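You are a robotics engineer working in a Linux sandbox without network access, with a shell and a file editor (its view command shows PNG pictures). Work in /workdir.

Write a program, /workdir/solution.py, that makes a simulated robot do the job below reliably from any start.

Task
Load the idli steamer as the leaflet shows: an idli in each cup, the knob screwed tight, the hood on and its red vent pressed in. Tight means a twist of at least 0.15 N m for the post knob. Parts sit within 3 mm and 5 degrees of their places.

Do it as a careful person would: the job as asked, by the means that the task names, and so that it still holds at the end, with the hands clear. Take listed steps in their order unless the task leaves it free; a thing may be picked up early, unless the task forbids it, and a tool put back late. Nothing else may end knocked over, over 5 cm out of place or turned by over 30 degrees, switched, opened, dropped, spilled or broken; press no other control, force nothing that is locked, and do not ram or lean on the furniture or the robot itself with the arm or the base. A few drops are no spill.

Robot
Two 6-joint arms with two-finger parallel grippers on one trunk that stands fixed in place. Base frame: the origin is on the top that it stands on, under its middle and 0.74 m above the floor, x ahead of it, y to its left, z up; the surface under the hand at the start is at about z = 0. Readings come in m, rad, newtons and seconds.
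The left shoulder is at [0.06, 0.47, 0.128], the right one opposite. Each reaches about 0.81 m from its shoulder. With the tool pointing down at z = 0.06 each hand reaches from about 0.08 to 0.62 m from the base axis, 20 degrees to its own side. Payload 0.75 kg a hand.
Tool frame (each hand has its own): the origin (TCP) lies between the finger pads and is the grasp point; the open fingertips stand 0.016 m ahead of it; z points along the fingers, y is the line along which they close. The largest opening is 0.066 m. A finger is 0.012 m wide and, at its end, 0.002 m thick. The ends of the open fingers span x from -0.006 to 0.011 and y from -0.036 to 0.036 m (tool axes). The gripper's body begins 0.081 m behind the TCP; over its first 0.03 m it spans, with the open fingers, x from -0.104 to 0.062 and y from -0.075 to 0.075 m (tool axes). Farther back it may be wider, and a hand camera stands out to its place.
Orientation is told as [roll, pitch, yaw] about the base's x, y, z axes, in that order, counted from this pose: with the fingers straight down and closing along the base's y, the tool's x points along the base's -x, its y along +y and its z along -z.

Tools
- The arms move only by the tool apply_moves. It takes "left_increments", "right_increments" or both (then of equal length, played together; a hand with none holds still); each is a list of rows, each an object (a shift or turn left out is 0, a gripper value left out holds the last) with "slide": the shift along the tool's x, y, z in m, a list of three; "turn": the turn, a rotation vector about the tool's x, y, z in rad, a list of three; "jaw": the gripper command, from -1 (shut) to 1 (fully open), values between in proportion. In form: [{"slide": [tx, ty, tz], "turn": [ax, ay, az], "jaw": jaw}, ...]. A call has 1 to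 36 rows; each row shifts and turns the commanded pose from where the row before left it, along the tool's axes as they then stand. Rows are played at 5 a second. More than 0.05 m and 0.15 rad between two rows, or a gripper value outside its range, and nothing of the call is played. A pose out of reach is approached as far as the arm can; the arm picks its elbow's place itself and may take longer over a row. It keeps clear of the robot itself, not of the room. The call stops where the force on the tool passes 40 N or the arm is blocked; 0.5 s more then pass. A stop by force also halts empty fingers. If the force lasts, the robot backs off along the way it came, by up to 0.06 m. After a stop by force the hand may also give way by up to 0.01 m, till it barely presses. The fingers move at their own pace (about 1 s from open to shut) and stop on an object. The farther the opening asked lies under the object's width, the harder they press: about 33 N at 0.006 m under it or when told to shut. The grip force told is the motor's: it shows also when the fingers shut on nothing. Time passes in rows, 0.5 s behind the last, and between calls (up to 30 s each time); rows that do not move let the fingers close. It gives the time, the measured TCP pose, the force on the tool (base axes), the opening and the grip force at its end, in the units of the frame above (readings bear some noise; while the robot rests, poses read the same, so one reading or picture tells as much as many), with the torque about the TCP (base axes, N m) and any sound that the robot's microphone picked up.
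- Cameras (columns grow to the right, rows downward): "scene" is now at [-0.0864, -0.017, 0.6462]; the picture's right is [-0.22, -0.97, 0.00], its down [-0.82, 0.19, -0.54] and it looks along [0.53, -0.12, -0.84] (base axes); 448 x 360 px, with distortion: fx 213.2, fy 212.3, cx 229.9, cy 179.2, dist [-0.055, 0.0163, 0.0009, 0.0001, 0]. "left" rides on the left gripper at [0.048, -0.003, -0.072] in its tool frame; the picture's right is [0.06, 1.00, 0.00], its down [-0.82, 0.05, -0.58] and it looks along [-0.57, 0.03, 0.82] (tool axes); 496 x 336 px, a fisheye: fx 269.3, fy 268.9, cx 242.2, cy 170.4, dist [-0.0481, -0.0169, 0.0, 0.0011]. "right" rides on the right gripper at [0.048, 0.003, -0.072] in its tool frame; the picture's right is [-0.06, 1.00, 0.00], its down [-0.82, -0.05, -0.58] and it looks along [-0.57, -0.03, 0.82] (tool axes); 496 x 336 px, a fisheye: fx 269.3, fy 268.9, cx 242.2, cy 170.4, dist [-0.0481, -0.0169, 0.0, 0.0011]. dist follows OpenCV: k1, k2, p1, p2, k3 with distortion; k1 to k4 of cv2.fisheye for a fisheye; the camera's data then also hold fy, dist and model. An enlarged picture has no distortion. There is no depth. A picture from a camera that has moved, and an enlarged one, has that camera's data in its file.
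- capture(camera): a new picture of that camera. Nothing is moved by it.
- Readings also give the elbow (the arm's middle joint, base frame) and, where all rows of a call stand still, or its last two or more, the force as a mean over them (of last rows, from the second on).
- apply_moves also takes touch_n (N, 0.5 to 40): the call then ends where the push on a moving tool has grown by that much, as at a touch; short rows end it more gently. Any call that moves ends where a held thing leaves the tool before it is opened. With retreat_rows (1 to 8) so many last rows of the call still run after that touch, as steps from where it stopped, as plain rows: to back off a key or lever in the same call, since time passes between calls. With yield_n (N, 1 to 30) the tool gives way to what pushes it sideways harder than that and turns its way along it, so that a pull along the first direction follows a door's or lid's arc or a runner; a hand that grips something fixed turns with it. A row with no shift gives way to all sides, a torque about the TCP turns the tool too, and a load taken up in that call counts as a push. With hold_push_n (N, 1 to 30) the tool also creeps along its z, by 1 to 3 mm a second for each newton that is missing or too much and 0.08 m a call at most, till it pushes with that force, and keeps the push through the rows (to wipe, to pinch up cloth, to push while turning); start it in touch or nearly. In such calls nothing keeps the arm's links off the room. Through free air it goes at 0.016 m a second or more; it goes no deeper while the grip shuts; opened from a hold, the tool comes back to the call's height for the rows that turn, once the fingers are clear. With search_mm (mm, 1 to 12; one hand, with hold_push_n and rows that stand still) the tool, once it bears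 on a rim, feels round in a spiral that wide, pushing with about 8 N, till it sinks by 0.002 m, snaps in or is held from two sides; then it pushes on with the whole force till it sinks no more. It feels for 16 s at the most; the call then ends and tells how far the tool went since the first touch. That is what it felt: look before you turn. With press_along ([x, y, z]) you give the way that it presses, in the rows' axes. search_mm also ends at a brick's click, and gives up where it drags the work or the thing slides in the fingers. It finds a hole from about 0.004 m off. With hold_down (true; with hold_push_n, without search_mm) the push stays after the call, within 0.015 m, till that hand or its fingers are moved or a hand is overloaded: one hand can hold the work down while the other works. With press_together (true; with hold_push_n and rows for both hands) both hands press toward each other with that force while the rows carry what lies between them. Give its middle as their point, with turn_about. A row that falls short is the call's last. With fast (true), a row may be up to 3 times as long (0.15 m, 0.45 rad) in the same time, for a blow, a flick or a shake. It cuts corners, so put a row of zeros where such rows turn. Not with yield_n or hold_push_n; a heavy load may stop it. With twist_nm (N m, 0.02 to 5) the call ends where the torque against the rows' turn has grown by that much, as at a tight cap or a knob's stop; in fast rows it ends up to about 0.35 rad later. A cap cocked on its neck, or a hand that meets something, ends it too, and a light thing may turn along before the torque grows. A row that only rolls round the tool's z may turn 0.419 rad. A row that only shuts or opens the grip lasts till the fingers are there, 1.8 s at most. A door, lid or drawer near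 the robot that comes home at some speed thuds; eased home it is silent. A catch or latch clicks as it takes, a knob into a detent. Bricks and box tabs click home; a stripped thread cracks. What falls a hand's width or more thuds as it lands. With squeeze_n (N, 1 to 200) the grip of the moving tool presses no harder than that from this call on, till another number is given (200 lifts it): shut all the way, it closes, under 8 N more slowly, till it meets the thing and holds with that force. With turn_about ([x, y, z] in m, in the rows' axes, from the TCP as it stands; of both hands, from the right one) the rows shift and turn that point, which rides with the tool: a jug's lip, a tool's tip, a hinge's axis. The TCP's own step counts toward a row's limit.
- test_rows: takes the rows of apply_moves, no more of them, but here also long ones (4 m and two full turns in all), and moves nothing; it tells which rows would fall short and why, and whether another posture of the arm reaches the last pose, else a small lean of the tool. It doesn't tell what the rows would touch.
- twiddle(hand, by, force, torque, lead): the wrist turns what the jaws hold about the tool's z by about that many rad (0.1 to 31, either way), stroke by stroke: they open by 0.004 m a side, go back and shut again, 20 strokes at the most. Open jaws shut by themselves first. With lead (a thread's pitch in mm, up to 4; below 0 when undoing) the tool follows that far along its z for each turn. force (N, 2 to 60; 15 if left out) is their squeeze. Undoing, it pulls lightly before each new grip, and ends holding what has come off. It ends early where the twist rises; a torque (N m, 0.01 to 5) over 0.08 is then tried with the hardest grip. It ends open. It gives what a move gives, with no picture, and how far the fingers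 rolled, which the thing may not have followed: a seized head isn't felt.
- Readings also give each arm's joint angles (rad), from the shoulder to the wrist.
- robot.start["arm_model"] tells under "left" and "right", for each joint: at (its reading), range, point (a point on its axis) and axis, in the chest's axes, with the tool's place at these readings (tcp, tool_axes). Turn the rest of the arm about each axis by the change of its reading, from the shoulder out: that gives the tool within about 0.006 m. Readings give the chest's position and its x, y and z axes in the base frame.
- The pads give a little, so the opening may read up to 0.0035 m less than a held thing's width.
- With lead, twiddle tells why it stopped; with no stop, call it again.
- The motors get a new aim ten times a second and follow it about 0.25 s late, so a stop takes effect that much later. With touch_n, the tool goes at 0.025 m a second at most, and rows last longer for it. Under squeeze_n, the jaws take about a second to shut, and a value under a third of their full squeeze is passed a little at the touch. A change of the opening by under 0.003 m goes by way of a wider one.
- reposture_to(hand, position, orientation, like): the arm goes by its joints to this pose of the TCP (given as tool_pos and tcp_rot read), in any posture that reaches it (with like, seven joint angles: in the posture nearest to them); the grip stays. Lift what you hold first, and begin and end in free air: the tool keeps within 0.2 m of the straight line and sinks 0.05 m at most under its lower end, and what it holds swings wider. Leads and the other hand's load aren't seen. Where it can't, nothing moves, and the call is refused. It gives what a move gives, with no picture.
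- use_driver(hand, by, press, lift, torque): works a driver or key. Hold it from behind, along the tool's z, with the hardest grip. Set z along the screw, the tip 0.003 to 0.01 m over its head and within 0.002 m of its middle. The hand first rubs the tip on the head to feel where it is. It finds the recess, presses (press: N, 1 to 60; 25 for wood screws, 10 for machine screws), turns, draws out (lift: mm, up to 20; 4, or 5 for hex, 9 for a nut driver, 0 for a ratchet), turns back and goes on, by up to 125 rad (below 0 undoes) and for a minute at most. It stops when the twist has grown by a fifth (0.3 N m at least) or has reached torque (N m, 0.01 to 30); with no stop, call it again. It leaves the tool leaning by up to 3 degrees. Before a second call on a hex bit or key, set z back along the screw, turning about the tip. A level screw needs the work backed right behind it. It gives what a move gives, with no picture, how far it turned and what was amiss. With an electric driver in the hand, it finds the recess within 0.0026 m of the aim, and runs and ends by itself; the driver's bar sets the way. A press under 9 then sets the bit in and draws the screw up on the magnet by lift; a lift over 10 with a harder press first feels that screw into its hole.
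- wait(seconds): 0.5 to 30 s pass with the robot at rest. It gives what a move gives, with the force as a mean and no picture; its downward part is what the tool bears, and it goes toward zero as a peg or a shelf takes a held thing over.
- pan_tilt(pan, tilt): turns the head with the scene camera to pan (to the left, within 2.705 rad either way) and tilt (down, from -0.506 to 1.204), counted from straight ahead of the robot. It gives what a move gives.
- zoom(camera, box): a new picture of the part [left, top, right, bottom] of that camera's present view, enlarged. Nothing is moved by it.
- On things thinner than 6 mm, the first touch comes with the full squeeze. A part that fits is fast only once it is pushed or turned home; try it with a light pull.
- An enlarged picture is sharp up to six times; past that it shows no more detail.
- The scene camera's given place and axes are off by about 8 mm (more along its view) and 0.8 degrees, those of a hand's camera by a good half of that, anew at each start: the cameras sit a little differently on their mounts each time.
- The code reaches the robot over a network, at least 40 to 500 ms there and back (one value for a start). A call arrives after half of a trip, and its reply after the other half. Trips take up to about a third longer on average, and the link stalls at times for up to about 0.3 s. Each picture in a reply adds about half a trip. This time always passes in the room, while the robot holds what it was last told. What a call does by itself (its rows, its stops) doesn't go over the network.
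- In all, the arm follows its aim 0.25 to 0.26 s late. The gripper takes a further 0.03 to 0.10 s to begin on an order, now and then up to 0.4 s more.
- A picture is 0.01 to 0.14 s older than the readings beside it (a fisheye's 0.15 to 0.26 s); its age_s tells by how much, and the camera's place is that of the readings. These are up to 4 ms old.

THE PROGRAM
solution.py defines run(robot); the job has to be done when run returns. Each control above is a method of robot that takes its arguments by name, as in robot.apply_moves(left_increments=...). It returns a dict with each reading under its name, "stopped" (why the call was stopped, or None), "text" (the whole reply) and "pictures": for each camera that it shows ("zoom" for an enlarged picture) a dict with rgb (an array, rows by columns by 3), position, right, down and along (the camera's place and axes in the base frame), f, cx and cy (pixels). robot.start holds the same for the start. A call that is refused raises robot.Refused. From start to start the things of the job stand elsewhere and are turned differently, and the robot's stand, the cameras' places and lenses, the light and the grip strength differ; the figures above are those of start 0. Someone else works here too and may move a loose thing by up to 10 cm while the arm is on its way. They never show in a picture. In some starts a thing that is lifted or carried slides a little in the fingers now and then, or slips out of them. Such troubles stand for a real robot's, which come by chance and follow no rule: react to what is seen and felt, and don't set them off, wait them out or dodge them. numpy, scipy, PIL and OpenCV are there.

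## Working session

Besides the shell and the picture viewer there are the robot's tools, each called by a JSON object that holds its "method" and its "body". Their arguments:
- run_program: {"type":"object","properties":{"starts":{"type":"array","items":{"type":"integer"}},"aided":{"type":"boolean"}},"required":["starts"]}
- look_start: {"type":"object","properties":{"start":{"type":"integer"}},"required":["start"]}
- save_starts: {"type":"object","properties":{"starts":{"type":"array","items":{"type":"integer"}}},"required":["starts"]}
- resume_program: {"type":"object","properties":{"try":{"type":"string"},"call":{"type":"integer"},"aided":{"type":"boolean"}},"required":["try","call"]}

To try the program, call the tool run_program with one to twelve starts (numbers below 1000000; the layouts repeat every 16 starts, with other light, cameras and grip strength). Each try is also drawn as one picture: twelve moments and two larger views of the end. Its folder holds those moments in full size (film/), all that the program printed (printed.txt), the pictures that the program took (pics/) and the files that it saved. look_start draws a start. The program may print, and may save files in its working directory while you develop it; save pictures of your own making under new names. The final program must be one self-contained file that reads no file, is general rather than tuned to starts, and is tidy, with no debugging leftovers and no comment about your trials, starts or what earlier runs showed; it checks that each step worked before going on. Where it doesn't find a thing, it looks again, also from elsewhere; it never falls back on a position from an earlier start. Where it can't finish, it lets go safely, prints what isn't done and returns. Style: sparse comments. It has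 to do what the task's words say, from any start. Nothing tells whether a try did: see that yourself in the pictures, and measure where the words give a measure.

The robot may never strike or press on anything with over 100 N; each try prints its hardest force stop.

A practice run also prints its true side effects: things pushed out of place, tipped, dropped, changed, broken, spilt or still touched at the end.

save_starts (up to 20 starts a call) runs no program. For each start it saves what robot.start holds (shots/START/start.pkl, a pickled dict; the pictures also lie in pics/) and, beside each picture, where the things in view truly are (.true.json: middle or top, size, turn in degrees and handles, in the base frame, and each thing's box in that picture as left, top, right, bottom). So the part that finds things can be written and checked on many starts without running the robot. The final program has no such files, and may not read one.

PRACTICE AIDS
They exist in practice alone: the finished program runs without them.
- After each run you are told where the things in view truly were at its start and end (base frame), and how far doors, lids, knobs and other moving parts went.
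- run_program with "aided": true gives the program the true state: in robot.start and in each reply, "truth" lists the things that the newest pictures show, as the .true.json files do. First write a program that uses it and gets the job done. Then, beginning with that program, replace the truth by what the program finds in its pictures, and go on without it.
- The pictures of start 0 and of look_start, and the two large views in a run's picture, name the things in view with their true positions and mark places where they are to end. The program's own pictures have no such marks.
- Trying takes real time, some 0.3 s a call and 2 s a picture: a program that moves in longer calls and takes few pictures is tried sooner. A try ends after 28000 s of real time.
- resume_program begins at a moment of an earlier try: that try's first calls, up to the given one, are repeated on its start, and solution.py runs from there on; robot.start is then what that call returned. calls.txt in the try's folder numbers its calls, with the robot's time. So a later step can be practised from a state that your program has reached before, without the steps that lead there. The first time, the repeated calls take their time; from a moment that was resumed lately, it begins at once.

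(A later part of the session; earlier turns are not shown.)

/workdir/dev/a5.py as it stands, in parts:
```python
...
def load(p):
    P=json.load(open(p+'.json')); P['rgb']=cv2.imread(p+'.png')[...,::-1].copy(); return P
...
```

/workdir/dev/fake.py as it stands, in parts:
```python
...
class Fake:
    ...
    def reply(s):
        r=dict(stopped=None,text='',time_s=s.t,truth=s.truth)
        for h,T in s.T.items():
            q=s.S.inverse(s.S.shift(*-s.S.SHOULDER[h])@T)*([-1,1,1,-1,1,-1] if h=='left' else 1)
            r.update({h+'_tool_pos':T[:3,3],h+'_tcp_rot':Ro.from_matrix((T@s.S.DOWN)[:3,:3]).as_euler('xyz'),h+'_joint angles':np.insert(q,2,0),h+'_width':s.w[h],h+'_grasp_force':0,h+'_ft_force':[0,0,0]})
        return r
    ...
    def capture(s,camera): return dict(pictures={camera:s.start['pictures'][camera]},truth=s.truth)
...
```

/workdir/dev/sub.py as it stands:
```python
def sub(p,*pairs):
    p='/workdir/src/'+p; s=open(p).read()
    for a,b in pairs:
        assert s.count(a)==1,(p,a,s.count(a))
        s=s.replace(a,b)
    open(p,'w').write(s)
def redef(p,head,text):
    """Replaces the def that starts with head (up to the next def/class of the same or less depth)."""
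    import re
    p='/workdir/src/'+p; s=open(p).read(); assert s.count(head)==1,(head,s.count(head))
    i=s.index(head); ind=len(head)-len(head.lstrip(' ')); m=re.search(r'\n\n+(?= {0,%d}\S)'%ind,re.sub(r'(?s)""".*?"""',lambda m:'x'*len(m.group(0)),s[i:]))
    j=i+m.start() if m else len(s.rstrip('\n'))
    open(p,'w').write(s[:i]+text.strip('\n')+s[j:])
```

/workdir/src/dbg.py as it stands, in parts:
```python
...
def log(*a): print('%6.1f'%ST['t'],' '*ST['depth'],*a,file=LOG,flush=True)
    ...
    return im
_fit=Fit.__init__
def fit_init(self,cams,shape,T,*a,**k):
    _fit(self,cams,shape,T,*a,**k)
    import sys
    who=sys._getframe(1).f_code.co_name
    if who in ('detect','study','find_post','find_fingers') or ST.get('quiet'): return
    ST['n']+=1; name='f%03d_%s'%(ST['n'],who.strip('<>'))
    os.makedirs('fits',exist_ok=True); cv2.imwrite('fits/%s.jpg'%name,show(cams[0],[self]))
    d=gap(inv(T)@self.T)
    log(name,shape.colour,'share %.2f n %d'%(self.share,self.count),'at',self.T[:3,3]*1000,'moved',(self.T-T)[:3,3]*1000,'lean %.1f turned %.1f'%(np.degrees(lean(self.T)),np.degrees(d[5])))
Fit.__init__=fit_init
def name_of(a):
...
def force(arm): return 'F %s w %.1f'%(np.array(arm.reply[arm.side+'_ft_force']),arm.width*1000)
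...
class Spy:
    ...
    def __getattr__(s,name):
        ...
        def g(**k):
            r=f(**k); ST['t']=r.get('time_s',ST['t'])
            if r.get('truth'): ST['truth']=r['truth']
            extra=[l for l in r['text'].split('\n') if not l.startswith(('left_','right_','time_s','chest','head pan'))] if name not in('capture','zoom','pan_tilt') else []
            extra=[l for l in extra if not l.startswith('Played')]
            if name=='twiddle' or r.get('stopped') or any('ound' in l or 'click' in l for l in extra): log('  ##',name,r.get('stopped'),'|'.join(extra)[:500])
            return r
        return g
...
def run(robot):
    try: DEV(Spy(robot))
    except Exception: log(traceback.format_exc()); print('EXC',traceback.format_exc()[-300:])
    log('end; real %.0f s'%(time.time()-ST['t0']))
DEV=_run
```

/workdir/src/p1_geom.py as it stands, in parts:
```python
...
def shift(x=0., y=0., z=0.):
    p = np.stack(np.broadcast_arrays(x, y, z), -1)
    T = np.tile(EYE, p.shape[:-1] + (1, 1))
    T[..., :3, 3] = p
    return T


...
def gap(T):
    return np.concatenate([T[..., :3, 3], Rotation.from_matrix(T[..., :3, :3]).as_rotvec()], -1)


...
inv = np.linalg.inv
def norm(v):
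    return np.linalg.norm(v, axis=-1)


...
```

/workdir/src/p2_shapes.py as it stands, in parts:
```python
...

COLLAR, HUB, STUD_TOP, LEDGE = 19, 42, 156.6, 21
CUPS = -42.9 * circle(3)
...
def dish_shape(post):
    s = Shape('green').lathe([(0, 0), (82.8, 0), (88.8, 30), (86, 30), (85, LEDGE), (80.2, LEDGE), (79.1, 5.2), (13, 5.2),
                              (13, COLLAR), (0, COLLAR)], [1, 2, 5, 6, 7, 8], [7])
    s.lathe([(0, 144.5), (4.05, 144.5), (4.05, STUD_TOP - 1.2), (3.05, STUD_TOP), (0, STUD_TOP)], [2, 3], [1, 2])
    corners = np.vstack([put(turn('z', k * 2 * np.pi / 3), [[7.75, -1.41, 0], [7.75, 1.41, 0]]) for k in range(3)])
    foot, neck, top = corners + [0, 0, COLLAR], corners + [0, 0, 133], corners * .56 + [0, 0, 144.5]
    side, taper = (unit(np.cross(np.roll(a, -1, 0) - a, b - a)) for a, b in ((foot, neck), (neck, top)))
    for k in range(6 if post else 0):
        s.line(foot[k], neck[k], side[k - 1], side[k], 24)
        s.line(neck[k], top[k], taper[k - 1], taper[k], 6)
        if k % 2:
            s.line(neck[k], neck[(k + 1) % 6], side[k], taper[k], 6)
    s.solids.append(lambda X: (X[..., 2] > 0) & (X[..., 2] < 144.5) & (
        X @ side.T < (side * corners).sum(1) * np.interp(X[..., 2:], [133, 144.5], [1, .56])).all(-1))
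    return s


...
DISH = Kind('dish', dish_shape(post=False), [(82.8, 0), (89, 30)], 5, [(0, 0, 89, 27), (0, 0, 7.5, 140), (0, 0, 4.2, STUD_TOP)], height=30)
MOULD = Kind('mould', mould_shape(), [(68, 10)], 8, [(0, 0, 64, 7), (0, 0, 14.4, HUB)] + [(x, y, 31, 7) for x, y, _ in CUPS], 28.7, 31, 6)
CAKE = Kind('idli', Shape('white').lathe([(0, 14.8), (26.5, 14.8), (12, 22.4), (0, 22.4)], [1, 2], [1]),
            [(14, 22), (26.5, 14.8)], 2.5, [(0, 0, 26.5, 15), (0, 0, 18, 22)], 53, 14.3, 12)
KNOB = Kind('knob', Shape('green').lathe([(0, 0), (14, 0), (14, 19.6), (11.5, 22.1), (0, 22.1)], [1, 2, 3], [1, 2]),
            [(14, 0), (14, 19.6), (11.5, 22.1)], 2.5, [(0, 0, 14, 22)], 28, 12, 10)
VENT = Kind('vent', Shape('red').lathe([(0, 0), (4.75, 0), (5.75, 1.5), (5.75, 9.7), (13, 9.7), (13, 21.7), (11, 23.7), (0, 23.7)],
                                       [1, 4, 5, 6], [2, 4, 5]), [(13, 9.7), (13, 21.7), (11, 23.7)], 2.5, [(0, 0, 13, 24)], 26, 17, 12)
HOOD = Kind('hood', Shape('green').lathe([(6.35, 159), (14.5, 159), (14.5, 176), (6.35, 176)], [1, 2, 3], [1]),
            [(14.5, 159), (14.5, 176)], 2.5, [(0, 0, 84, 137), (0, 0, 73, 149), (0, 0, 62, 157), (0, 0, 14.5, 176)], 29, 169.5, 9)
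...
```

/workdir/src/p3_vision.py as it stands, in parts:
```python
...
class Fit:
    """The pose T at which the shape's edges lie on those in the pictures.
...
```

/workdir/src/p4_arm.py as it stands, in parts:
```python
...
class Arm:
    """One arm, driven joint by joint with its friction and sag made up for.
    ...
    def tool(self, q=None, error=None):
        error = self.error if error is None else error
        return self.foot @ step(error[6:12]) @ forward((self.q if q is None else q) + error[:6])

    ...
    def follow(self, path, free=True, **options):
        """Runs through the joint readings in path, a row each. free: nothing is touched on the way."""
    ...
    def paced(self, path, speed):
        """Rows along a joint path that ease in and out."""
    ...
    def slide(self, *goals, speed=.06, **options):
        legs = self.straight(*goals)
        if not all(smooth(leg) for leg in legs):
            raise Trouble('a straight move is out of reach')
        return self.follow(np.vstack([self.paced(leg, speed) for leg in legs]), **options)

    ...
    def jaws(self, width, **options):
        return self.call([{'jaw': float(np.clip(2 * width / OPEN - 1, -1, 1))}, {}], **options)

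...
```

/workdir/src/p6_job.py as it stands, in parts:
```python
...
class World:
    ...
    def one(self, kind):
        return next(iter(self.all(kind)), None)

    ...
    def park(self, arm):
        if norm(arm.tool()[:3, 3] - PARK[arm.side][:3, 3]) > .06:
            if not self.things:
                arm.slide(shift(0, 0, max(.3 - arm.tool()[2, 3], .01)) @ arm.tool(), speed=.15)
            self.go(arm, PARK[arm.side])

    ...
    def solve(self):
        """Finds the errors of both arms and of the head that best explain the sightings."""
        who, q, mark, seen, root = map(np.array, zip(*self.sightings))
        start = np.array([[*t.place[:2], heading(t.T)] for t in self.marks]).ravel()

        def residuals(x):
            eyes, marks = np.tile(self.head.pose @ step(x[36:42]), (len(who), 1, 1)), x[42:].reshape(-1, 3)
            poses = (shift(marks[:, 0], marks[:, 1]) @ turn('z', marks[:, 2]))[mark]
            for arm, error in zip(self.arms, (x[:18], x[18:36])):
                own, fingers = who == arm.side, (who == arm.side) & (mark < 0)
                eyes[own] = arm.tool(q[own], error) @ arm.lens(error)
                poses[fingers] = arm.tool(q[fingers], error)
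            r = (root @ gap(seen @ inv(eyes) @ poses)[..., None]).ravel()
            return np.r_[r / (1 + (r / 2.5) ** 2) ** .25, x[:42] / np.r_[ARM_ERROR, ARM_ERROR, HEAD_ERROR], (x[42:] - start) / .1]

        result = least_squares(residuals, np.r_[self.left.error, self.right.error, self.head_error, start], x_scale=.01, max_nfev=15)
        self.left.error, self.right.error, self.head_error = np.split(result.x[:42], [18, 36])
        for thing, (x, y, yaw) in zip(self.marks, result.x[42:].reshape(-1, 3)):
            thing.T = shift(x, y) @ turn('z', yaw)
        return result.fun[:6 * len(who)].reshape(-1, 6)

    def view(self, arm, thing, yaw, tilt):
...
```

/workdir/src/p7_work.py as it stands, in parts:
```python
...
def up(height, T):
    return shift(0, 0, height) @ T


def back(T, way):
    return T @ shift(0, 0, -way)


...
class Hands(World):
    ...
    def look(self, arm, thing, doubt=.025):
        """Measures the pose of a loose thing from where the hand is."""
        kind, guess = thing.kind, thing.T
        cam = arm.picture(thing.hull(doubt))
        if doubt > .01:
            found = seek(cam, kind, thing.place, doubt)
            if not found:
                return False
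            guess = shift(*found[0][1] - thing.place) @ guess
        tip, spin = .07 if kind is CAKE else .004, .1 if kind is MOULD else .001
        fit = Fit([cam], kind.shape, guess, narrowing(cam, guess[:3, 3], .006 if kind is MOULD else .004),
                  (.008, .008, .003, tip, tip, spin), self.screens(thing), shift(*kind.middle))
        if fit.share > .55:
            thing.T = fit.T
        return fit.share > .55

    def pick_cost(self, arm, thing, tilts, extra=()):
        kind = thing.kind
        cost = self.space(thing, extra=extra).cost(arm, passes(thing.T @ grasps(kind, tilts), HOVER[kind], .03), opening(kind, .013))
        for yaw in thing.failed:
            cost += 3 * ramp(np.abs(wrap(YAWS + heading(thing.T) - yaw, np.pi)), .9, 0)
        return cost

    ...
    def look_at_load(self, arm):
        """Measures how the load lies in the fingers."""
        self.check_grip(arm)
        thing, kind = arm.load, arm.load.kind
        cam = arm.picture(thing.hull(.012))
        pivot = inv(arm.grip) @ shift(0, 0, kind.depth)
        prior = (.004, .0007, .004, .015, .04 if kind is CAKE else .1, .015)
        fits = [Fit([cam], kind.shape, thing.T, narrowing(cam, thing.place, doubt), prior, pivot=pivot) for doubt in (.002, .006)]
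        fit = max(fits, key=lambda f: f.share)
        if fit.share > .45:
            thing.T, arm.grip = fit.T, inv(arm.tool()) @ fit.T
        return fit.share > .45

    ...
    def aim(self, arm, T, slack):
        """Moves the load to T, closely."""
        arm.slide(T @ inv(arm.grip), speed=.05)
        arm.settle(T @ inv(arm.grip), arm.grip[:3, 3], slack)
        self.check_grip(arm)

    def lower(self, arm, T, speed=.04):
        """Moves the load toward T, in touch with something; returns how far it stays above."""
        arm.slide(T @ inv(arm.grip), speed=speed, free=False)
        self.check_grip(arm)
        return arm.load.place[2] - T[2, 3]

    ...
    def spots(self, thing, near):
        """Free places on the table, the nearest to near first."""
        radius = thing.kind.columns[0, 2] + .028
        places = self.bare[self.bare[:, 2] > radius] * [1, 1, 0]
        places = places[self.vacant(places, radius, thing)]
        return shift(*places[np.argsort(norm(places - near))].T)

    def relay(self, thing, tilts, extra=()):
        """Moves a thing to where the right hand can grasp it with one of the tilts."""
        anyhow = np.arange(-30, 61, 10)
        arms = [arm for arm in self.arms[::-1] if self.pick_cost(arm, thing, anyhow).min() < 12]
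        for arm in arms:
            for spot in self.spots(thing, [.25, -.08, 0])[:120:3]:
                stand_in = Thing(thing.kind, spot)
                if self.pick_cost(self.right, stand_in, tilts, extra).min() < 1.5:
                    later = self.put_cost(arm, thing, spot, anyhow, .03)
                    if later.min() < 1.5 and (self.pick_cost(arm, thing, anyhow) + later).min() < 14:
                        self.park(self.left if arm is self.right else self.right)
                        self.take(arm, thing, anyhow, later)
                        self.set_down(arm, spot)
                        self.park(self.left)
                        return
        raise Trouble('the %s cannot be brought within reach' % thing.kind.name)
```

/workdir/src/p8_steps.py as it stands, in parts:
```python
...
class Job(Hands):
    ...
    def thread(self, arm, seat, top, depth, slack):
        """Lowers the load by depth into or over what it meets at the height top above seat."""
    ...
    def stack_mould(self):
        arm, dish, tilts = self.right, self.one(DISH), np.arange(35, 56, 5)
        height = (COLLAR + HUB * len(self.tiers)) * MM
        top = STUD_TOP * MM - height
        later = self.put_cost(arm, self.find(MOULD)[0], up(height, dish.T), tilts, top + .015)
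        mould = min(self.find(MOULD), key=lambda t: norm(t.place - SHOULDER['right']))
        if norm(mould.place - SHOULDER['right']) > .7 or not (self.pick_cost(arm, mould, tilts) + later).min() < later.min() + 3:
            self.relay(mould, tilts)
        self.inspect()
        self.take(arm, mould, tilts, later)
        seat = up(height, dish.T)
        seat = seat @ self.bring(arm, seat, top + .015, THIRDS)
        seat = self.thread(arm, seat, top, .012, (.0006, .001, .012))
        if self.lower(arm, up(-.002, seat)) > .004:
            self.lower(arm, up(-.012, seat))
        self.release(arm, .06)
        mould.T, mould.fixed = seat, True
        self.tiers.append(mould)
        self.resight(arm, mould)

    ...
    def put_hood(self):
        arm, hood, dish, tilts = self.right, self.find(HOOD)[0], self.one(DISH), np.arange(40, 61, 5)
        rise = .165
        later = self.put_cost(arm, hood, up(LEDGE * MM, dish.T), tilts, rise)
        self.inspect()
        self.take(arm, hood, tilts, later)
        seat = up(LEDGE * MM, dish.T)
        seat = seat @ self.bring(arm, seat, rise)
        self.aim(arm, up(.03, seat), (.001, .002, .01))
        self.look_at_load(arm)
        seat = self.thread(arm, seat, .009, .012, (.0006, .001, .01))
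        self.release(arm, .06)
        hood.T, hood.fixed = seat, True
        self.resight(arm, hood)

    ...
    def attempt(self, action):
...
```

View /workdir/tmp/v.png

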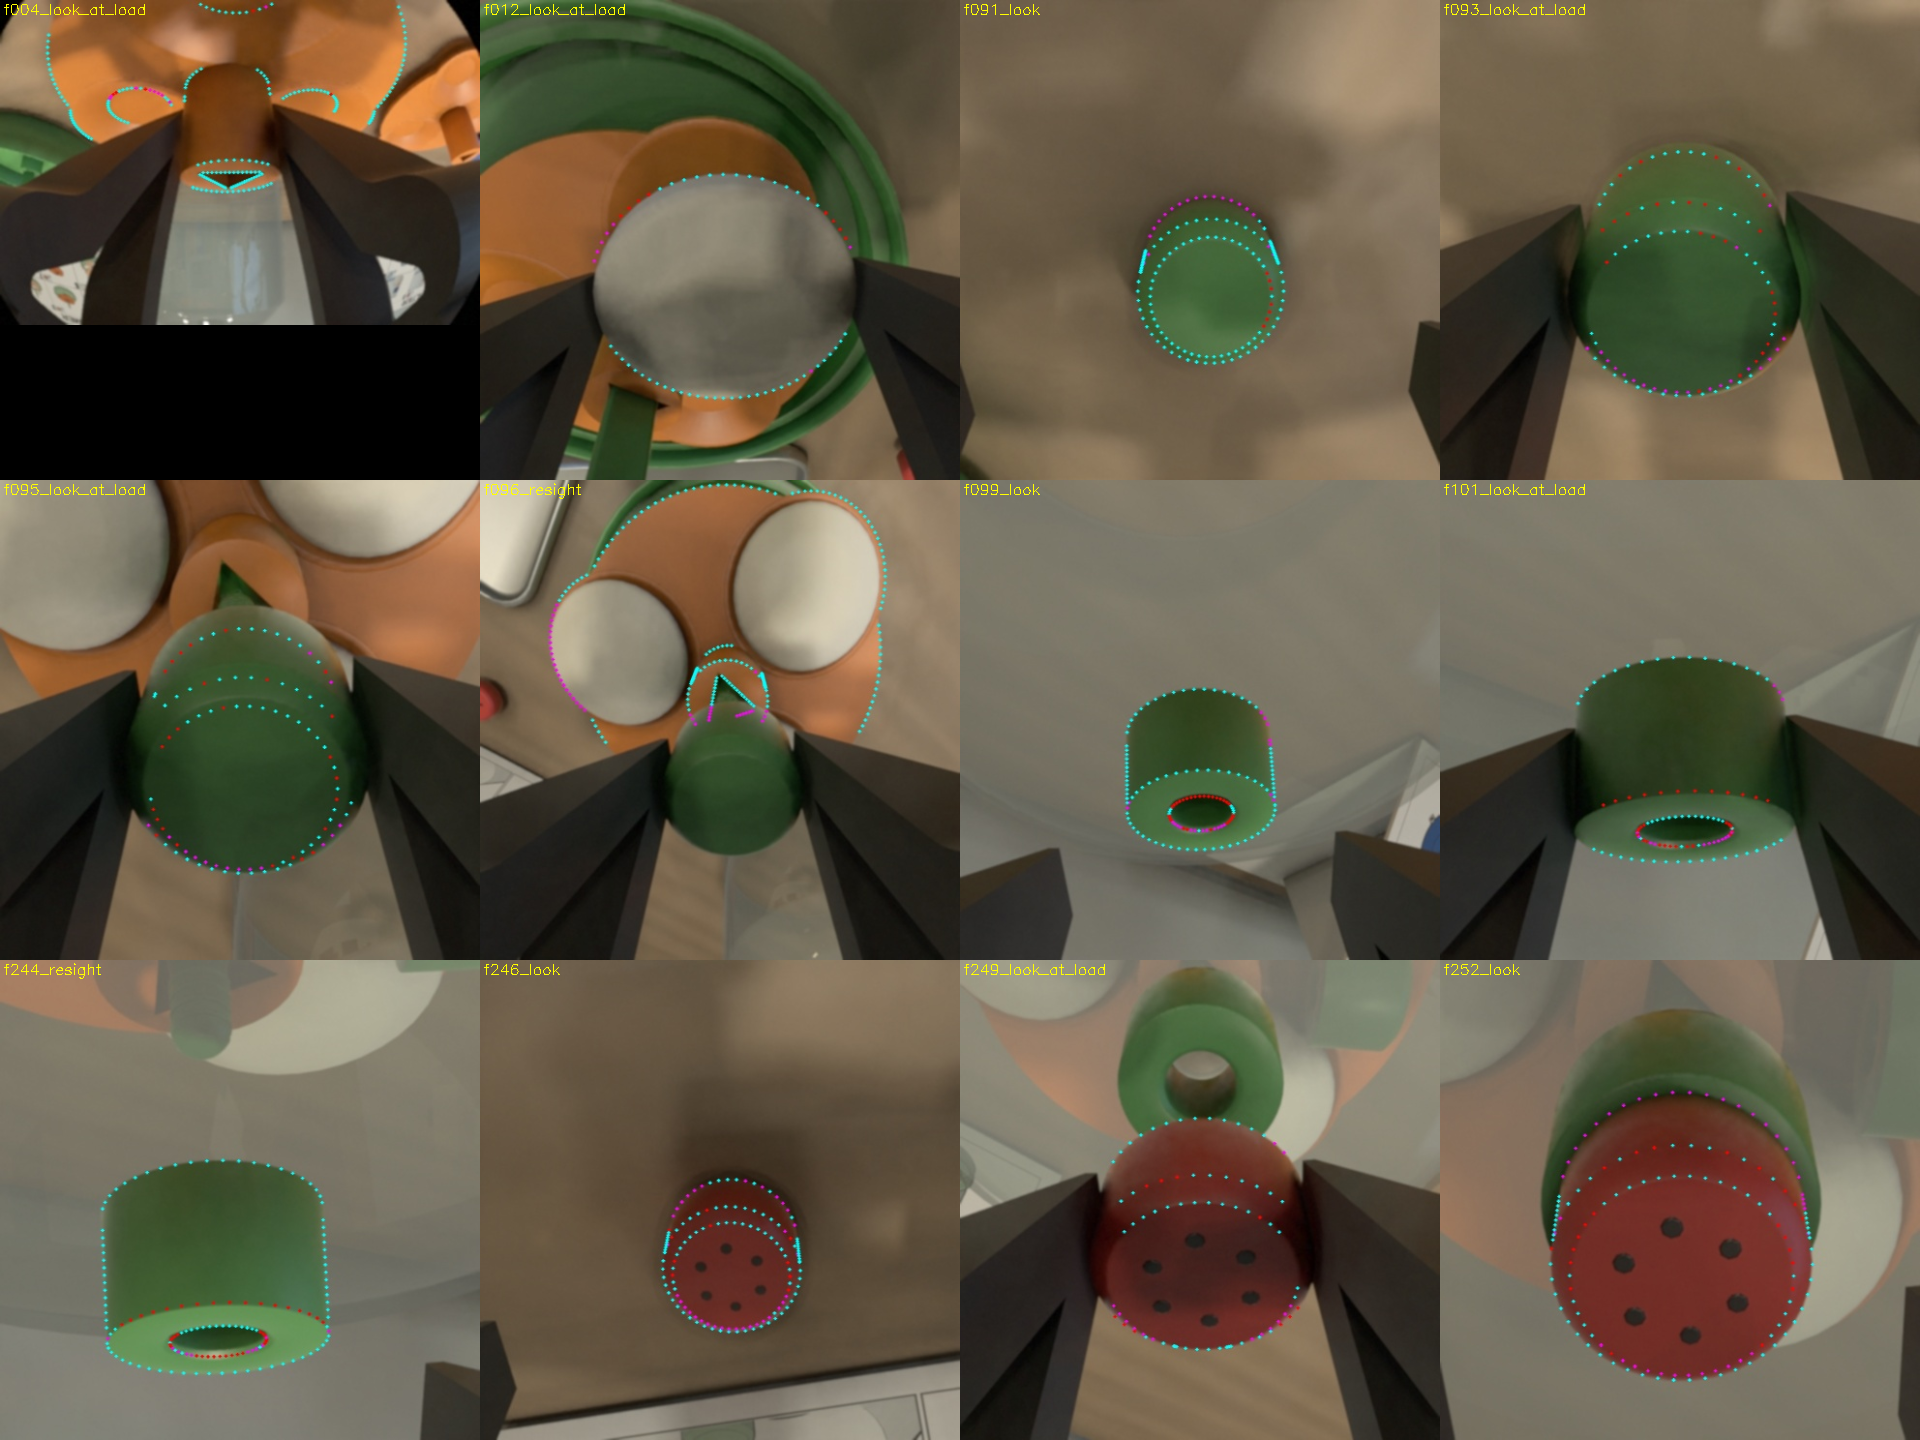

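```bash
cd /workdir && python3 -c "
import pickle,numpy as np
np.set_printoptions(precision=2,suppress=True,linewidth=200)
for s in range(16):
    d=pickle.load(open(f'shots/{s}/start.pkl','rb')); print(s,*[np.array(d[k]) for k in ('left_tool_pos','left_tcp_rot','right_tool_pos','right_tcp_rot')])
"; tail -n 22 runs/009_start0/calls.txt | cut -c1-200; ls runs/009_start0/pics | tail -n 4; grep -c . runs/009_start0/calls.txt; grep -i -n -E "click|thud|sound|heard" runs/009_start0/calls.txt | head; sed -n '/^ *8[0-3]\./q;p' runs/009_start0/dbg.txt | cut -c1-120 | head -30
```

```text
0 [0.4  0.47 0.2 ] [0.   0.01 0.  ] [ 0.34 -0.46  0.32] [0.   0.01 0.  ]
1 [0.4  0.47 0.2 ] [ 0.    0.01 -0.01] [ 0.34 -0.39  0.3 ] [-0.01  0.01  0.  ]
2 [ 0.29 -0.01  0.22] [ 0.02  0.01 -0.01] [ 0.31 -0.28  0.27] [-0.01  0.01  0.  ]
3 [0.4  0.47 0.29] [0.   0.01 0.  ] [ 0.35 -0.47  0.3 ] [-0.    0.01  0.  ]
4 [0.29 0.02 0.22] [ 0.02  0.01 -0.  ] [ 0.27 -0.32  0.35] [-0.01  0.01  0.  ]
5 [0.4  0.47 0.2 ] [ 0.    0.01 -0.  ] [ 0.32 -0.45  0.3 ] [-0.    0.01  0.  ]
6 [0.34 0.07 0.22] [ 0.01  0.01 -0.01] [ 0.3  -0.19  0.26] [-0.01  0.01  0.01]
7 [0.34 0.07 0.24] [ 0.01  0.01 -0.01] [ 0.29 -0.19  0.26] [-0.01  0.01  0.  ]
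8 [0.4  0.47 0.26] [ 0.    0.01 -0.01] [ 0.3  -0.47  0.26] [-0.    0.01 -0.  ]
9 [0.4  0.47 0.28] [0.   0.02 0.  ] [ 0.35 -0.34  0.28] [-0.01  0.01  0.  ]
10 [0.4  0.47 0.29] [0.   0.01 0.  ] [ 0.34 -0.4   0.3 ] [-0.01  0.01  0.  ]
11 [0.4  0.47 0.24] [0.   0.01 0.  ] [ 0.34 -0.38  0.25] [-0.01  0.01  0.  ]
12 [ 0.29 -0.01  0.22] [ 0.  0. -0.] [ 0.28 -0.31  0.32] [-0.01  0.01  0.  ]
13 [ 0.29 -0.    0.22] [ 0.02  0.01 -0.01] [ 0.34 -0.32  0.29] [-0.01  0.01  0.  ]
14 [0.29 0.01 0.22] [ 0.02  0.01 -0.01] [ 0.36 -0.46  0.27] [-0.    0.01  0.  ]
15 [0.4  0.47 0.2 ] [0.   0.01 0.  ] [ 0.36 -0.43  0.31] [0.   0.01 0.  ]
1081 1471.3 s apply_moves
1082 1471.4 s zoom
1083 1477.1 s apply_moves
1084 1477.2 s zoom
1085 1477.5 s zoom
1086 1479.8 s apply_moves
1087 1480.8 s apply_moves
1088 1481.9 s apply_moves
1089 1483.0 s apply_moves
1090 1484.0 s apply_moves
1091 1485.1 s apply_moves
1092 1486.2 s apply_moves
1093 1487.2 s apply_moves
1094 1488.9 s apply_moves
1095 1490.5 s apply_moves
1096 1492.6 s apply_moves
1097 1495.5 s apply_moves
1098 1496.7 s apply_moves
1099 1498.0 s apply_moves
1100 1500.1 s apply_moves
1101 1500.2 s zoom
1102 1503.6 s apply_moves
988_zoom.json
988_zoom.png
999_zoom.json
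999_zoom.png
1102
   0.0  > calibrate
   0.0   > survey
   4.1    go left at [300. 420. 300.] yaw -0 tilt -0 off [-1.1 -0.7  0.5]
  12.2   go left at [437.9 150.4 135.5] yaw -40 tilt 20 off [ 1.5  1.9 -3.8]
  15.7   go left at [301.7 123.1 145.2] yaw -9 tilt -0 off [ 0.3 -0.5 -5.2]
  21.1   go left at [307.9 197.5 119.3] yaw -89 tilt 35 off [ 1.8 -0.3  5.5]
  26.4   go left at [226.7   8.4 119.3] yaw -36 tilt 35 off [ 2.1  3.8 -6. ]
  31.4   go left at [292.4 -17.9 144.1] yaw -106 tilt 5 off [-1.1 -1.   0.3]
  37.1   go left at [300. 420. 300.] yaw -0 tilt -0 off [-0.3 -3.6  1. ]
  41.6   go right at [ 398.4 -222.3  145.2] yaw 36 tilt -0 off [-0.9 -2.6 -2.6]
  47.6   go right at [ 378.6 -206.7  142.1] yaw -24 tilt 10 off [2.3 2.3 0.5]
  51.0   go right at [ 323.  -234.1  112.5] yaw 11 tilt 40 off [ 0.6 -3.7 -0.7]
  56.6   go right at [ 383.8 -286.3  125.5] yaw 76 tilt 30 off [ 1.1 -0.7  1.2]
  60.8   go right at [292.6 -67.6 142.1] yaw 97 tilt 10 off [-0.1  0.3 -1.6]
  64.4   go right at [279.2  53.5 119.3] yaw 67 tilt 35 off [ 0.9 -2.5 -2. ]
  68.1   go right at [226.1 -76.1 119.3] yaw 32 tilt 35 off [-1.2  0.6 -3.2]
  75.0   go right at [ 385.  -205.5  143. ] yaw 146 tilt -15 off [-0.9  2.8  0.2]
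```

```bash
cd /workdir && python3 - <<'EOF'
exec(open('/workdir/dev/sub.py').read())
sub('p6_job.py',("""            if not self.things:
                arm.slide(shift(0, 0, max(.3 - arm.tool()[2, 3], .01)) @ arm.tool(), speed=.15)
""","""            if not self.things and arm.tool()[2, 3] < .29:
                arm.follow(arm.paced(arm.q - np.outer([0, .17], [0, 1, 0, 0, 0, 0]), .15))
"""))
sub('p2_shapes.py',("COLLAR, HUB, STUD_TOP, LEDGE = 19, 42, 156.6, 21","COLLAR, HUB, STUD_TOP, LEDGE = 19.8, 42, 156.6, 21.5"),
 ("(85, LEDGE), (80.2, LEDGE)","(85, 21), (80.2, 21)"),("(13, COLLAR), (0, COLLAR)]","(13, 19.1), (0, 19.1)]"),
 ("[(0, 0), (14, 0), (14, 19.6), (11.5, 22.1), (0, 22.1)]","[(0, 0), (14.3, 0), (14.3, 19.6), (11.8, 22.1), (0, 22.1)]"),
 ("[(6.35, 159), (14.5, 159), (14.5, 176), (6.35, 176)]","[(6.6, 158.3), (15.1, 158.3), (15.1, 176), (6.6, 176)]"))
sub('p7_work.py',("(.008, .008, .003, tip, tip, spin)","(.008, .008, .003 if kind is CAKE else .0012, tip, tip, spin)"),
 ("        if fit.share > .45:\n            thing.T, arm.grip","        if fit.share > .45 and kind is not KNOB:\n            thing.T, arm.grip"),
 ("        arms = [arm for arm in self.arms[::-1] if self.pick_cost(arm, thing, anyhow).min() < 12]\n        for arm in arms:",
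  "        for arm in sorted(self.arms, key=lambda arm: norm(thing.place - arm.foot[:3, 3]) + .1 * (arm is self.left)):\n            pick = self.pick_cost(arm, thing, anyhow)"),
 ("for spot in self.spots(thing, [.25, -.08, 0])[:120:3]:","for spot in self.spots(thing, [.25, -.08, 0])[:120 * (pick.min() < 12):3]:"),
 ("(self.pick_cost(arm, thing, anyhow) + later).min() < 14","(pick + later).min() < 14"))
sub('p8_steps.py',("""        seat = self.thread(arm, seat, .009, .012, (.0006, .001, .01))
""","""        self.aim(arm, up(.012, seat), (.0006, .001, .01))
        self.lower(arm, up(-.001, seat), speed=.02)
"""),("> .7 or not","> .735 or not"))
sub('dbg.py',("""            if name=='twiddle' or r.get('stopped') or any('ound' in l or 'click' in l for l in extra): log('  ##',name,r.get('stopped'),'|'.join(extra)[:500])
""","""            ST['call']=ST.get('call',0)+1; ST['last']=name
            extra=[l for l in extra if l.strip() and not l.startswith(('stopped: no','truth'))]
            if extra or r.get('stopped'): log('  ##',name,r.get('stopped'),'|'.join(extra)[:300])
            if r.get('truth'): REC['truth'].append((ST['call'],r['truth']))
            return r
"""[:-len("            return r\n")]),
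 ("_fit=Fit.__init__","""import pickle
REC=dict(calls=[],fits=[],truth=[])
_read=Arm.read
def read(self,reply):
    _read(self,reply)
    if hasattr(self,'command'): REC['calls'].append(dict(call=ST.get('call'),t=ST['t'],side=self.side,q=self.q.copy(),command=self.command.copy(),bias=self.bias.copy(),F=reply[self.side+'_ft_force'],M=reply[self.side+'_moment'],width=self.width,load=self.load and self.load.kind.name,who=[f.name for f in traceback.extract_stack() if f.name!='g'][-7:-1]))
Arm.read=read
_picture=Arm.picture
def picture(self,points=None):
    cam=_picture(self,points); cam.meta=dict(call=ST.get('call'),last=ST.get('last'),side=self.side,tool=self.tool(),width=self.width,pose=cam.pose); return cam
Arm.picture=picture
_fit=Fit.__init__"""),
 ("    d=gap(inv(T)@self.T)\n","    d=gap(inv(T)@self.T)\n    REC['fits'].append(dict(name=name,meta=getattr(cams[0],'meta',None),kind=([x.name for x in (DISH,MOULD,CAKE,KNOB,VENT,HOOD) if x.shape is shape]+['post'])[0],guess=T,T=self.T,share=self.share))\n"),
 ("    log('end; real","    pickle.dump(REC,open('rec.pkl','wb'))\n    log('end; real"))
EOF
cat > dev/x1.py <<'EOF'
def DEV(robot):
    job=Job(robot); arm=job.right
    for action in [job.calibrate,job.make_room]+[job.stack_mould]*3+[job.screw_knob,job.put_hood,job.press_vent]: job.attempt(action)
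    # does the vent hold? pull it by 6 mm and see whether the hood follows
    vent,hood=job.one(VENT),job.one(HOOD)
    G=arm.tool()@shift(0,0,.04); arm.jaws(.04); arm.slide(G); arm.jaws(0); G=arm.tool()
    for h in (.004,.009,.014):
        arm.slide(up(h,G),free=False); r=robot.capture(camera='scene'); log('pull',h,(arm.tool()-G)[:3,3]*1000,force(arm),[(t['name'],t['centre']) for t in r.get('truth',[]) if t['name'] in ('steam vent','steamer hood')])
    arm.slide(G,free=False); arm.jaws(.04); arm.slide(back(G,.04))
    job.park(arm)
EOF
./build.sh dev/x1.py && OMP_NUM_THREADS=1 python3 dev/dry.py a 3 6 9 2
```

```text
 1513  9417 76033 solution.pyTraceback (most recent call last):
  File "/workdir/dev/dry.py", line 45, in <module>
    for s in map(int,sys.argv[2:]): log('=====',s); dry(s)
                                                    ~~~^^^
  File "/workdir/dev/dry.py", line 40, in dry
    for action in job.steps(): action()
                               ~~~~~~^^
  File "/workdir/dev/dry.py", line 20, in calibrate
    for a in job.arms: a.read(f.reply()); a.resync()
                       ~~~~~~^^^^^^^^^^^
  File "<string>", line 1440, in read
KeyError: 'left_moment'
```

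```bash
cd /workdir && sed -i "s/h+'_ft_force':\[0,0,0\]/h+'_ft_force':[0,0,0],h+'_moment':[0,0,0]/" dev/fake.py && OMP_NUM_THREADS=1 python3 dev/dry.py a 3 6 9 2
```

```text
3 ok robot 445 s, 204 calls, cpu 11 s
6 ok robot 405 s, 193 calls, cpu 12 s
9 ok robot 432 s, 203 calls, cpu 13 s
2 ok robot 410 s, 193 calls, cpu 12 s
```

{"method": "run_program", "body": {"starts": [6,19,21,28], "aided": true}}

```text
start 6: the program ran to its end; ended at 617 s after 244 calls; force stops 0; side effects: none; picture: runs/010_start6/film.png
truly, at the start (base frame, m): steamer dish middle [0.325, -0.11, 0.079], turned -90.0 degrees; idli mould middle [0.229, 0.06, 0.021], turned -90.0 degrees; idli middle [0.308, -0.277, 0.015], turned 50.0 degrees; idli middle [0.084, -0.164, 0.011], turned 148.0 degrees; idli middle [0.014, -0.262, 0.011], turned -161.0 degrees; idli mould middle [0.25, 0.217, 0.021], turned -55.0 degrees; idli middle [0.459, -0.258, 0.011], turned 5.0 degrees; idli middle [0.29, -0.365, 0.015], turned -90.0 degrees; idli middle [0.393, -0.442, 0.015], turned -118.0 degrees; idli mould middle [0.42, 0.244, 0.021], turned -102.0 degrees; idli middle [0.445, -0.35, 0.013], turned -29.0 degrees; idli middle [0.135, -0.305, 0.013], turned 71.0 degrees; idli middle [0.472, -0.108, 0.011], turned 14.0 degrees; steamer hood middle [0.46, 0.05, 0.088], turned -90.0 degrees; post knob middle [0.076, -0.071, 0.011], turned -108.0 degrees; steam vent middle [0.155, -0.077, 0.012], turned -151.0 degrees
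truly, at the end (base frame, m): steamer dish middle [0.342, -0.113, 0.079], turned -20.0 degrees; idli mould middle [0.34, -0.118, 0.041], turned -20.0 degrees; idli middle [0.308, -0.277, 0.015], turned 50.0 degrees; idli middle [0.084, -0.164, 0.011], turned 148.0 degrees; idli middle [0.014, -0.262, 0.011], turned -161.0 degrees; idli mould middle [0.34, -0.119, 0.083], turned -20.0 degrees; idli middle [0.459, -0.258, 0.011], turned 5.0 degrees; idli middle [0.29, -0.365, 0.015], turned -90.0 degrees; idli middle [0.393, -0.442, 0.015], turned -118.0 degrees; idli mould middle [0.339, -0.109, 0.125], turned -145.0 degrees; idli middle [0.445, -0.35, 0.013], turned -29.0 degrees; idli middle [0.135, -0.305, 0.013], turned 71.0 degrees; idli middle [0.472, -0.108, 0.011], turned 14.0 degrees; steamer hood middle [0.342, -0.113, 0.11], turned -94.0 degrees; post knob middle [0.342, -0.113, 0.159], turned -51.0 degrees; steam vent middle [0.341, -0.113, 0.201], turned -178.0 degrees
the dish is not where it was; trying again
the dish is not where it was; trying again

start 19: the program ran to its end; ended at 605 s after 231 calls; force stops 0; side effects: none; picture: runs/010_start19/film.png
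truly, at the start (base frame, m): steamer dish middle [0.345, -0.12, 0.079], turned -91.0 degrees; idli mould middle [0.242, 0.058, 0.021], turned -89.0 degrees; idli middle [0.206, -0.35, 0.015], turned -96.0 degrees; idli middle [0.366, -0.449, 0.015], turned 34.0 degrees; idli middle [0.055, -0.177, 0.011], turned 95.0 degrees; idli mould middle [0.25, 0.217, 0.021], turned -55.0 degrees; idli middle [0.085, -0.298, 0.011], turned 143.0 degrees; idli middle [0.29, -0.365, 0.015], turned -90.0 degrees; idli middle [0.227, -0.446, 0.015], turned 25.0 degrees; idli mould middle [0.419, 0.264, 0.021], turned -98.0 degrees; idli middle [-0.009, -0.317, 0.011], turned 121.0 degrees; idli middle [0.368, -0.365, 0.015], turned -90.0 degrees; idli middle [0.466, -0.334, 0.011], turned 35.0 degrees; steamer hood middle [0.46, 0.05, 0.088], turned -90.0 degrees; post knob middle [0.484, -0.147, 0.011], turned -91.0 degrees; steam vent middle [0.092, -0.028, 0.012], turned -61.0 degrees
truly, at the end (base frame, m): steamer dish middle [0.339, -0.114, 0.079], turned 177.0 degrees; idli mould middle [0.339, -0.109, 0.041], turned 179.0 degrees; idli middle [0.206, -0.35, 0.015], turned -96.0 degrees; idli middle [0.366, -0.449, 0.015], turned 34.0 degrees; idli middle [0.055, -0.177, 0.011], turned 95.0 degrees; idli mould middle [0.339, -0.109, 0.083], turned 179.0 degrees; idli middle [0.085, -0.298, 0.011], turned 143.0 degrees; idli middle [0.29, -0.365, 0.015], turned -90.0 degrees; idli middle [0.227, -0.446, 0.015], turned 25.0 degrees; idli mould middle [0.343, -0.117, 0.125], turned 59.0 degrees; idli middle [-0.009, -0.317, 0.011], turned 121.0 degrees; idli middle [0.368, -0.365, 0.015], turned -90.0 degrees; idli middle [0.466, -0.334, 0.011], turned 35.0 degrees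; steamer hood middle [0.339, -0.114, 0.11], turned -91.0 degrees; post knob middle [0.339, -0.114, 0.162], turned -149.0 degrees; steam vent middle [0.338, -0.114, 0.201], turned -117.0 degrees

start 21: the program ran to its end; ended at 567 s after 211 calls; force stops 0; side effects: none; picture: runs/010_start21/film.png
truly, at the start (base frame, m): steamer dish middle [0.375, -0.16, 0.079], turned -90.0 degrees; idli mould middle [0.279, 0.01, 0.021], turned -90.0 degrees; idli middle [0.245, -0.327, 0.015], turned -89.0 degrees; idli middle [0.219, -0.496, 0.016], turned -56.0 degrees; idli middle [0.099, -0.174, 0.011], turned -145.0 degrees; idli mould middle [0.3, 0.167, 0.021], turned -55.0 degrees; idli middle [0.398, -0.335, 0.015], turned -149.0 degrees; idli middle [0.167, -0.294, 0.013], turned -114.0 degrees; idli middle [0.316, -0.453, 0.015], turned -84.0 degrees; idli mould middle [0.467, 0.193, 0.021], turned -97.0 degrees; idli middle [0.509, -0.406, 0.011], turned 97.0 degrees; idli middle [0.408, -0.472, 0.015], turned -101.0 degrees; idli middle [0.511, -0.536, 0.011], turned -57.0 degrees; steamer hood middle [0.51, 0.0, 0.088], turned -90.0 degrees; post knob middle [0.23, -0.152, 0.011], turned -37.0 degrees; steam vent middle [0.522, -0.194, 0.012], turned -12.0 degrees
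truly, at the end (base frame, m): steamer dish middle [0.372, -0.143, 0.079], turned 47.0 degrees; idli mould middle [0.377, -0.147, 0.041], turned 49.0 degrees; idli middle [0.245, -0.327, 0.015], turned -89.0 degrees; idli middle [0.219, -0.496, 0.016], turned -56.0 degrees; idli middle [0.099, -0.174, 0.011], turned -145.0 degrees; idli mould middle [0.377, -0.147, 0.083], turned 49.0 degrees; idli middle [0.398, -0.335, 0.015], turned -149.0 degrees; idli middle [0.167, -0.294, 0.013], turned -114.0 degrees; idli middle [0.316, -0.453, 0.015], turned -84.0 degrees; idli mould middle [0.367, -0.145, 0.125], turned -78.0 degrees; idli middle [0.509, -0.406, 0.011], turned 97.0 degrees; idli middle [0.408, -0.472, 0.015], turned -101.0 degrees; idli middle [0.511, -0.536, 0.011], turned -57.0 degrees; steamer hood middle [0.51, 0.0, 0.088], turned -90.0 degrees; post knob middle [0.372, -0.143, 0.163], turned -32.0 degrees; steel platter middle [0.324, -0.404, 0.006], turned -89.0 degrees
the dish is not where it was; trying again
the dish is not where it was; trying again
the dish is not where it was; trying again
the dish is not where it was; trying again
the dish is not where it was; giving up
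EXC .py", line 1362, in put_hood
    self.inspect()
    ~~~~~~~~~~~~^^
  File "solution.py", line 1466, in g
    try: r=f(self,*a,**k)
           ~^^^^^^^^^^^^^
  File "solution.py", line 1266, in inspect
    raise Trouble('the dish is not where it was')
<run_path>.Trouble: the dish is not where it was

start 28: the program ran to its end; ended at 265 s after 142 calls; force stops 0; side effects: id tray2 is still touched; picture: runs/010_start28/film.png
truly, at the start (base frame, m): steamer dish middle [0.311, -0.123, 0.079], turned -90.0 degrees; idli mould middle [0.209, 0.056, 0.021], turned -92.0 degrees; idli middle [0.033, -0.13, 0.011], turned -167.0 degrees; idli middle [0.206, -0.379, 0.015], turned -92.0 degrees; idli middle [0.243, -0.458, 0.015], turned -92.0 degrees; idli mould middle [0.25, 0.217, 0.021], turned -55.0 degrees; idli middle [0.149, -0.078, 0.011], turned 120.0 degrees; idli middle [0.215, -0.282, 0.015], turned 107.0 degrees; idli middle [0.437, -0.45, 0.013], turned 128.0 degrees; idli mould middle [0.415, 0.227, 0.021], turned -110.0 degrees; idli middle [0.305, -0.278, 0.016], turned -75.0 degrees; idli middle [0.454, -0.2, 0.011], turned 153.0 degrees; idli middle [0.333, -0.455, 0.015], turned -55.0 degrees; steamer hood middle [0.46, 0.05, 0.088], turned -90.0 degrees; post knob middle [0.084, -0.23, 0.011], turned 159.0 degrees; steam vent middle [0.083, -0.314, 0.012], turned 2.0 degrees
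truly, at the end (base frame, m): steamer dish middle [0.314, -0.12, 0.079], turned -90.0 degrees; idli mould middle [0.309, -0.119, 0.041], turned -91.0 degrees; idli middle [0.033, -0.13, 0.011], turned -167.0 degrees; idli middle [0.206, -0.379, 0.015], turned -92.0 degrees; idli middle [0.243, -0.458, 0.015], turned -92.0 degrees; idli mould middle [0.309, -0.12, 0.083], turned -90.0 degrees; idli middle [0.149, -0.078, 0.011], turned 120.0 degrees; idli middle [0.215, -0.282, 0.015], turned 107.0 degrees; idli middle [0.437, -0.45, 0.013], turned 128.0 degrees; idli mould middle [0.416, 0.225, 0.043], turned -110.0 degrees; idli middle [0.305, -0.278, 0.016], turned -75.0 degrees; idli middle [0.454, -0.2, 0.011], turned 153.0 degrees; idli middle [0.333, -0.455, 0.015], turned -55.0 degrees; steamer hood middle [0.46, 0.05, 0.088], turned -90.0 degrees; post knob middle [0.084, -0.23, 0.011], turned 159.0 degrees; steam vent middle [0.083, -0.314, 0.012], turned 2.0 degrees
something was moved while the cameras were checked; trying again
no clear way for the left arm; trying again
EXC 
    try: r=f(self,*a,**k)
           ~^^^^^^^^^^^^^
  File "solution.py", line 802, in go
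    legs = self.space().route(arm, goal, arm.width, load)
  File "solution.py", line 718, in route
    raise Trouble('no clear way for the %s arm' % arm.side)
<run_path>.Trouble: no clear way for the left arm
```

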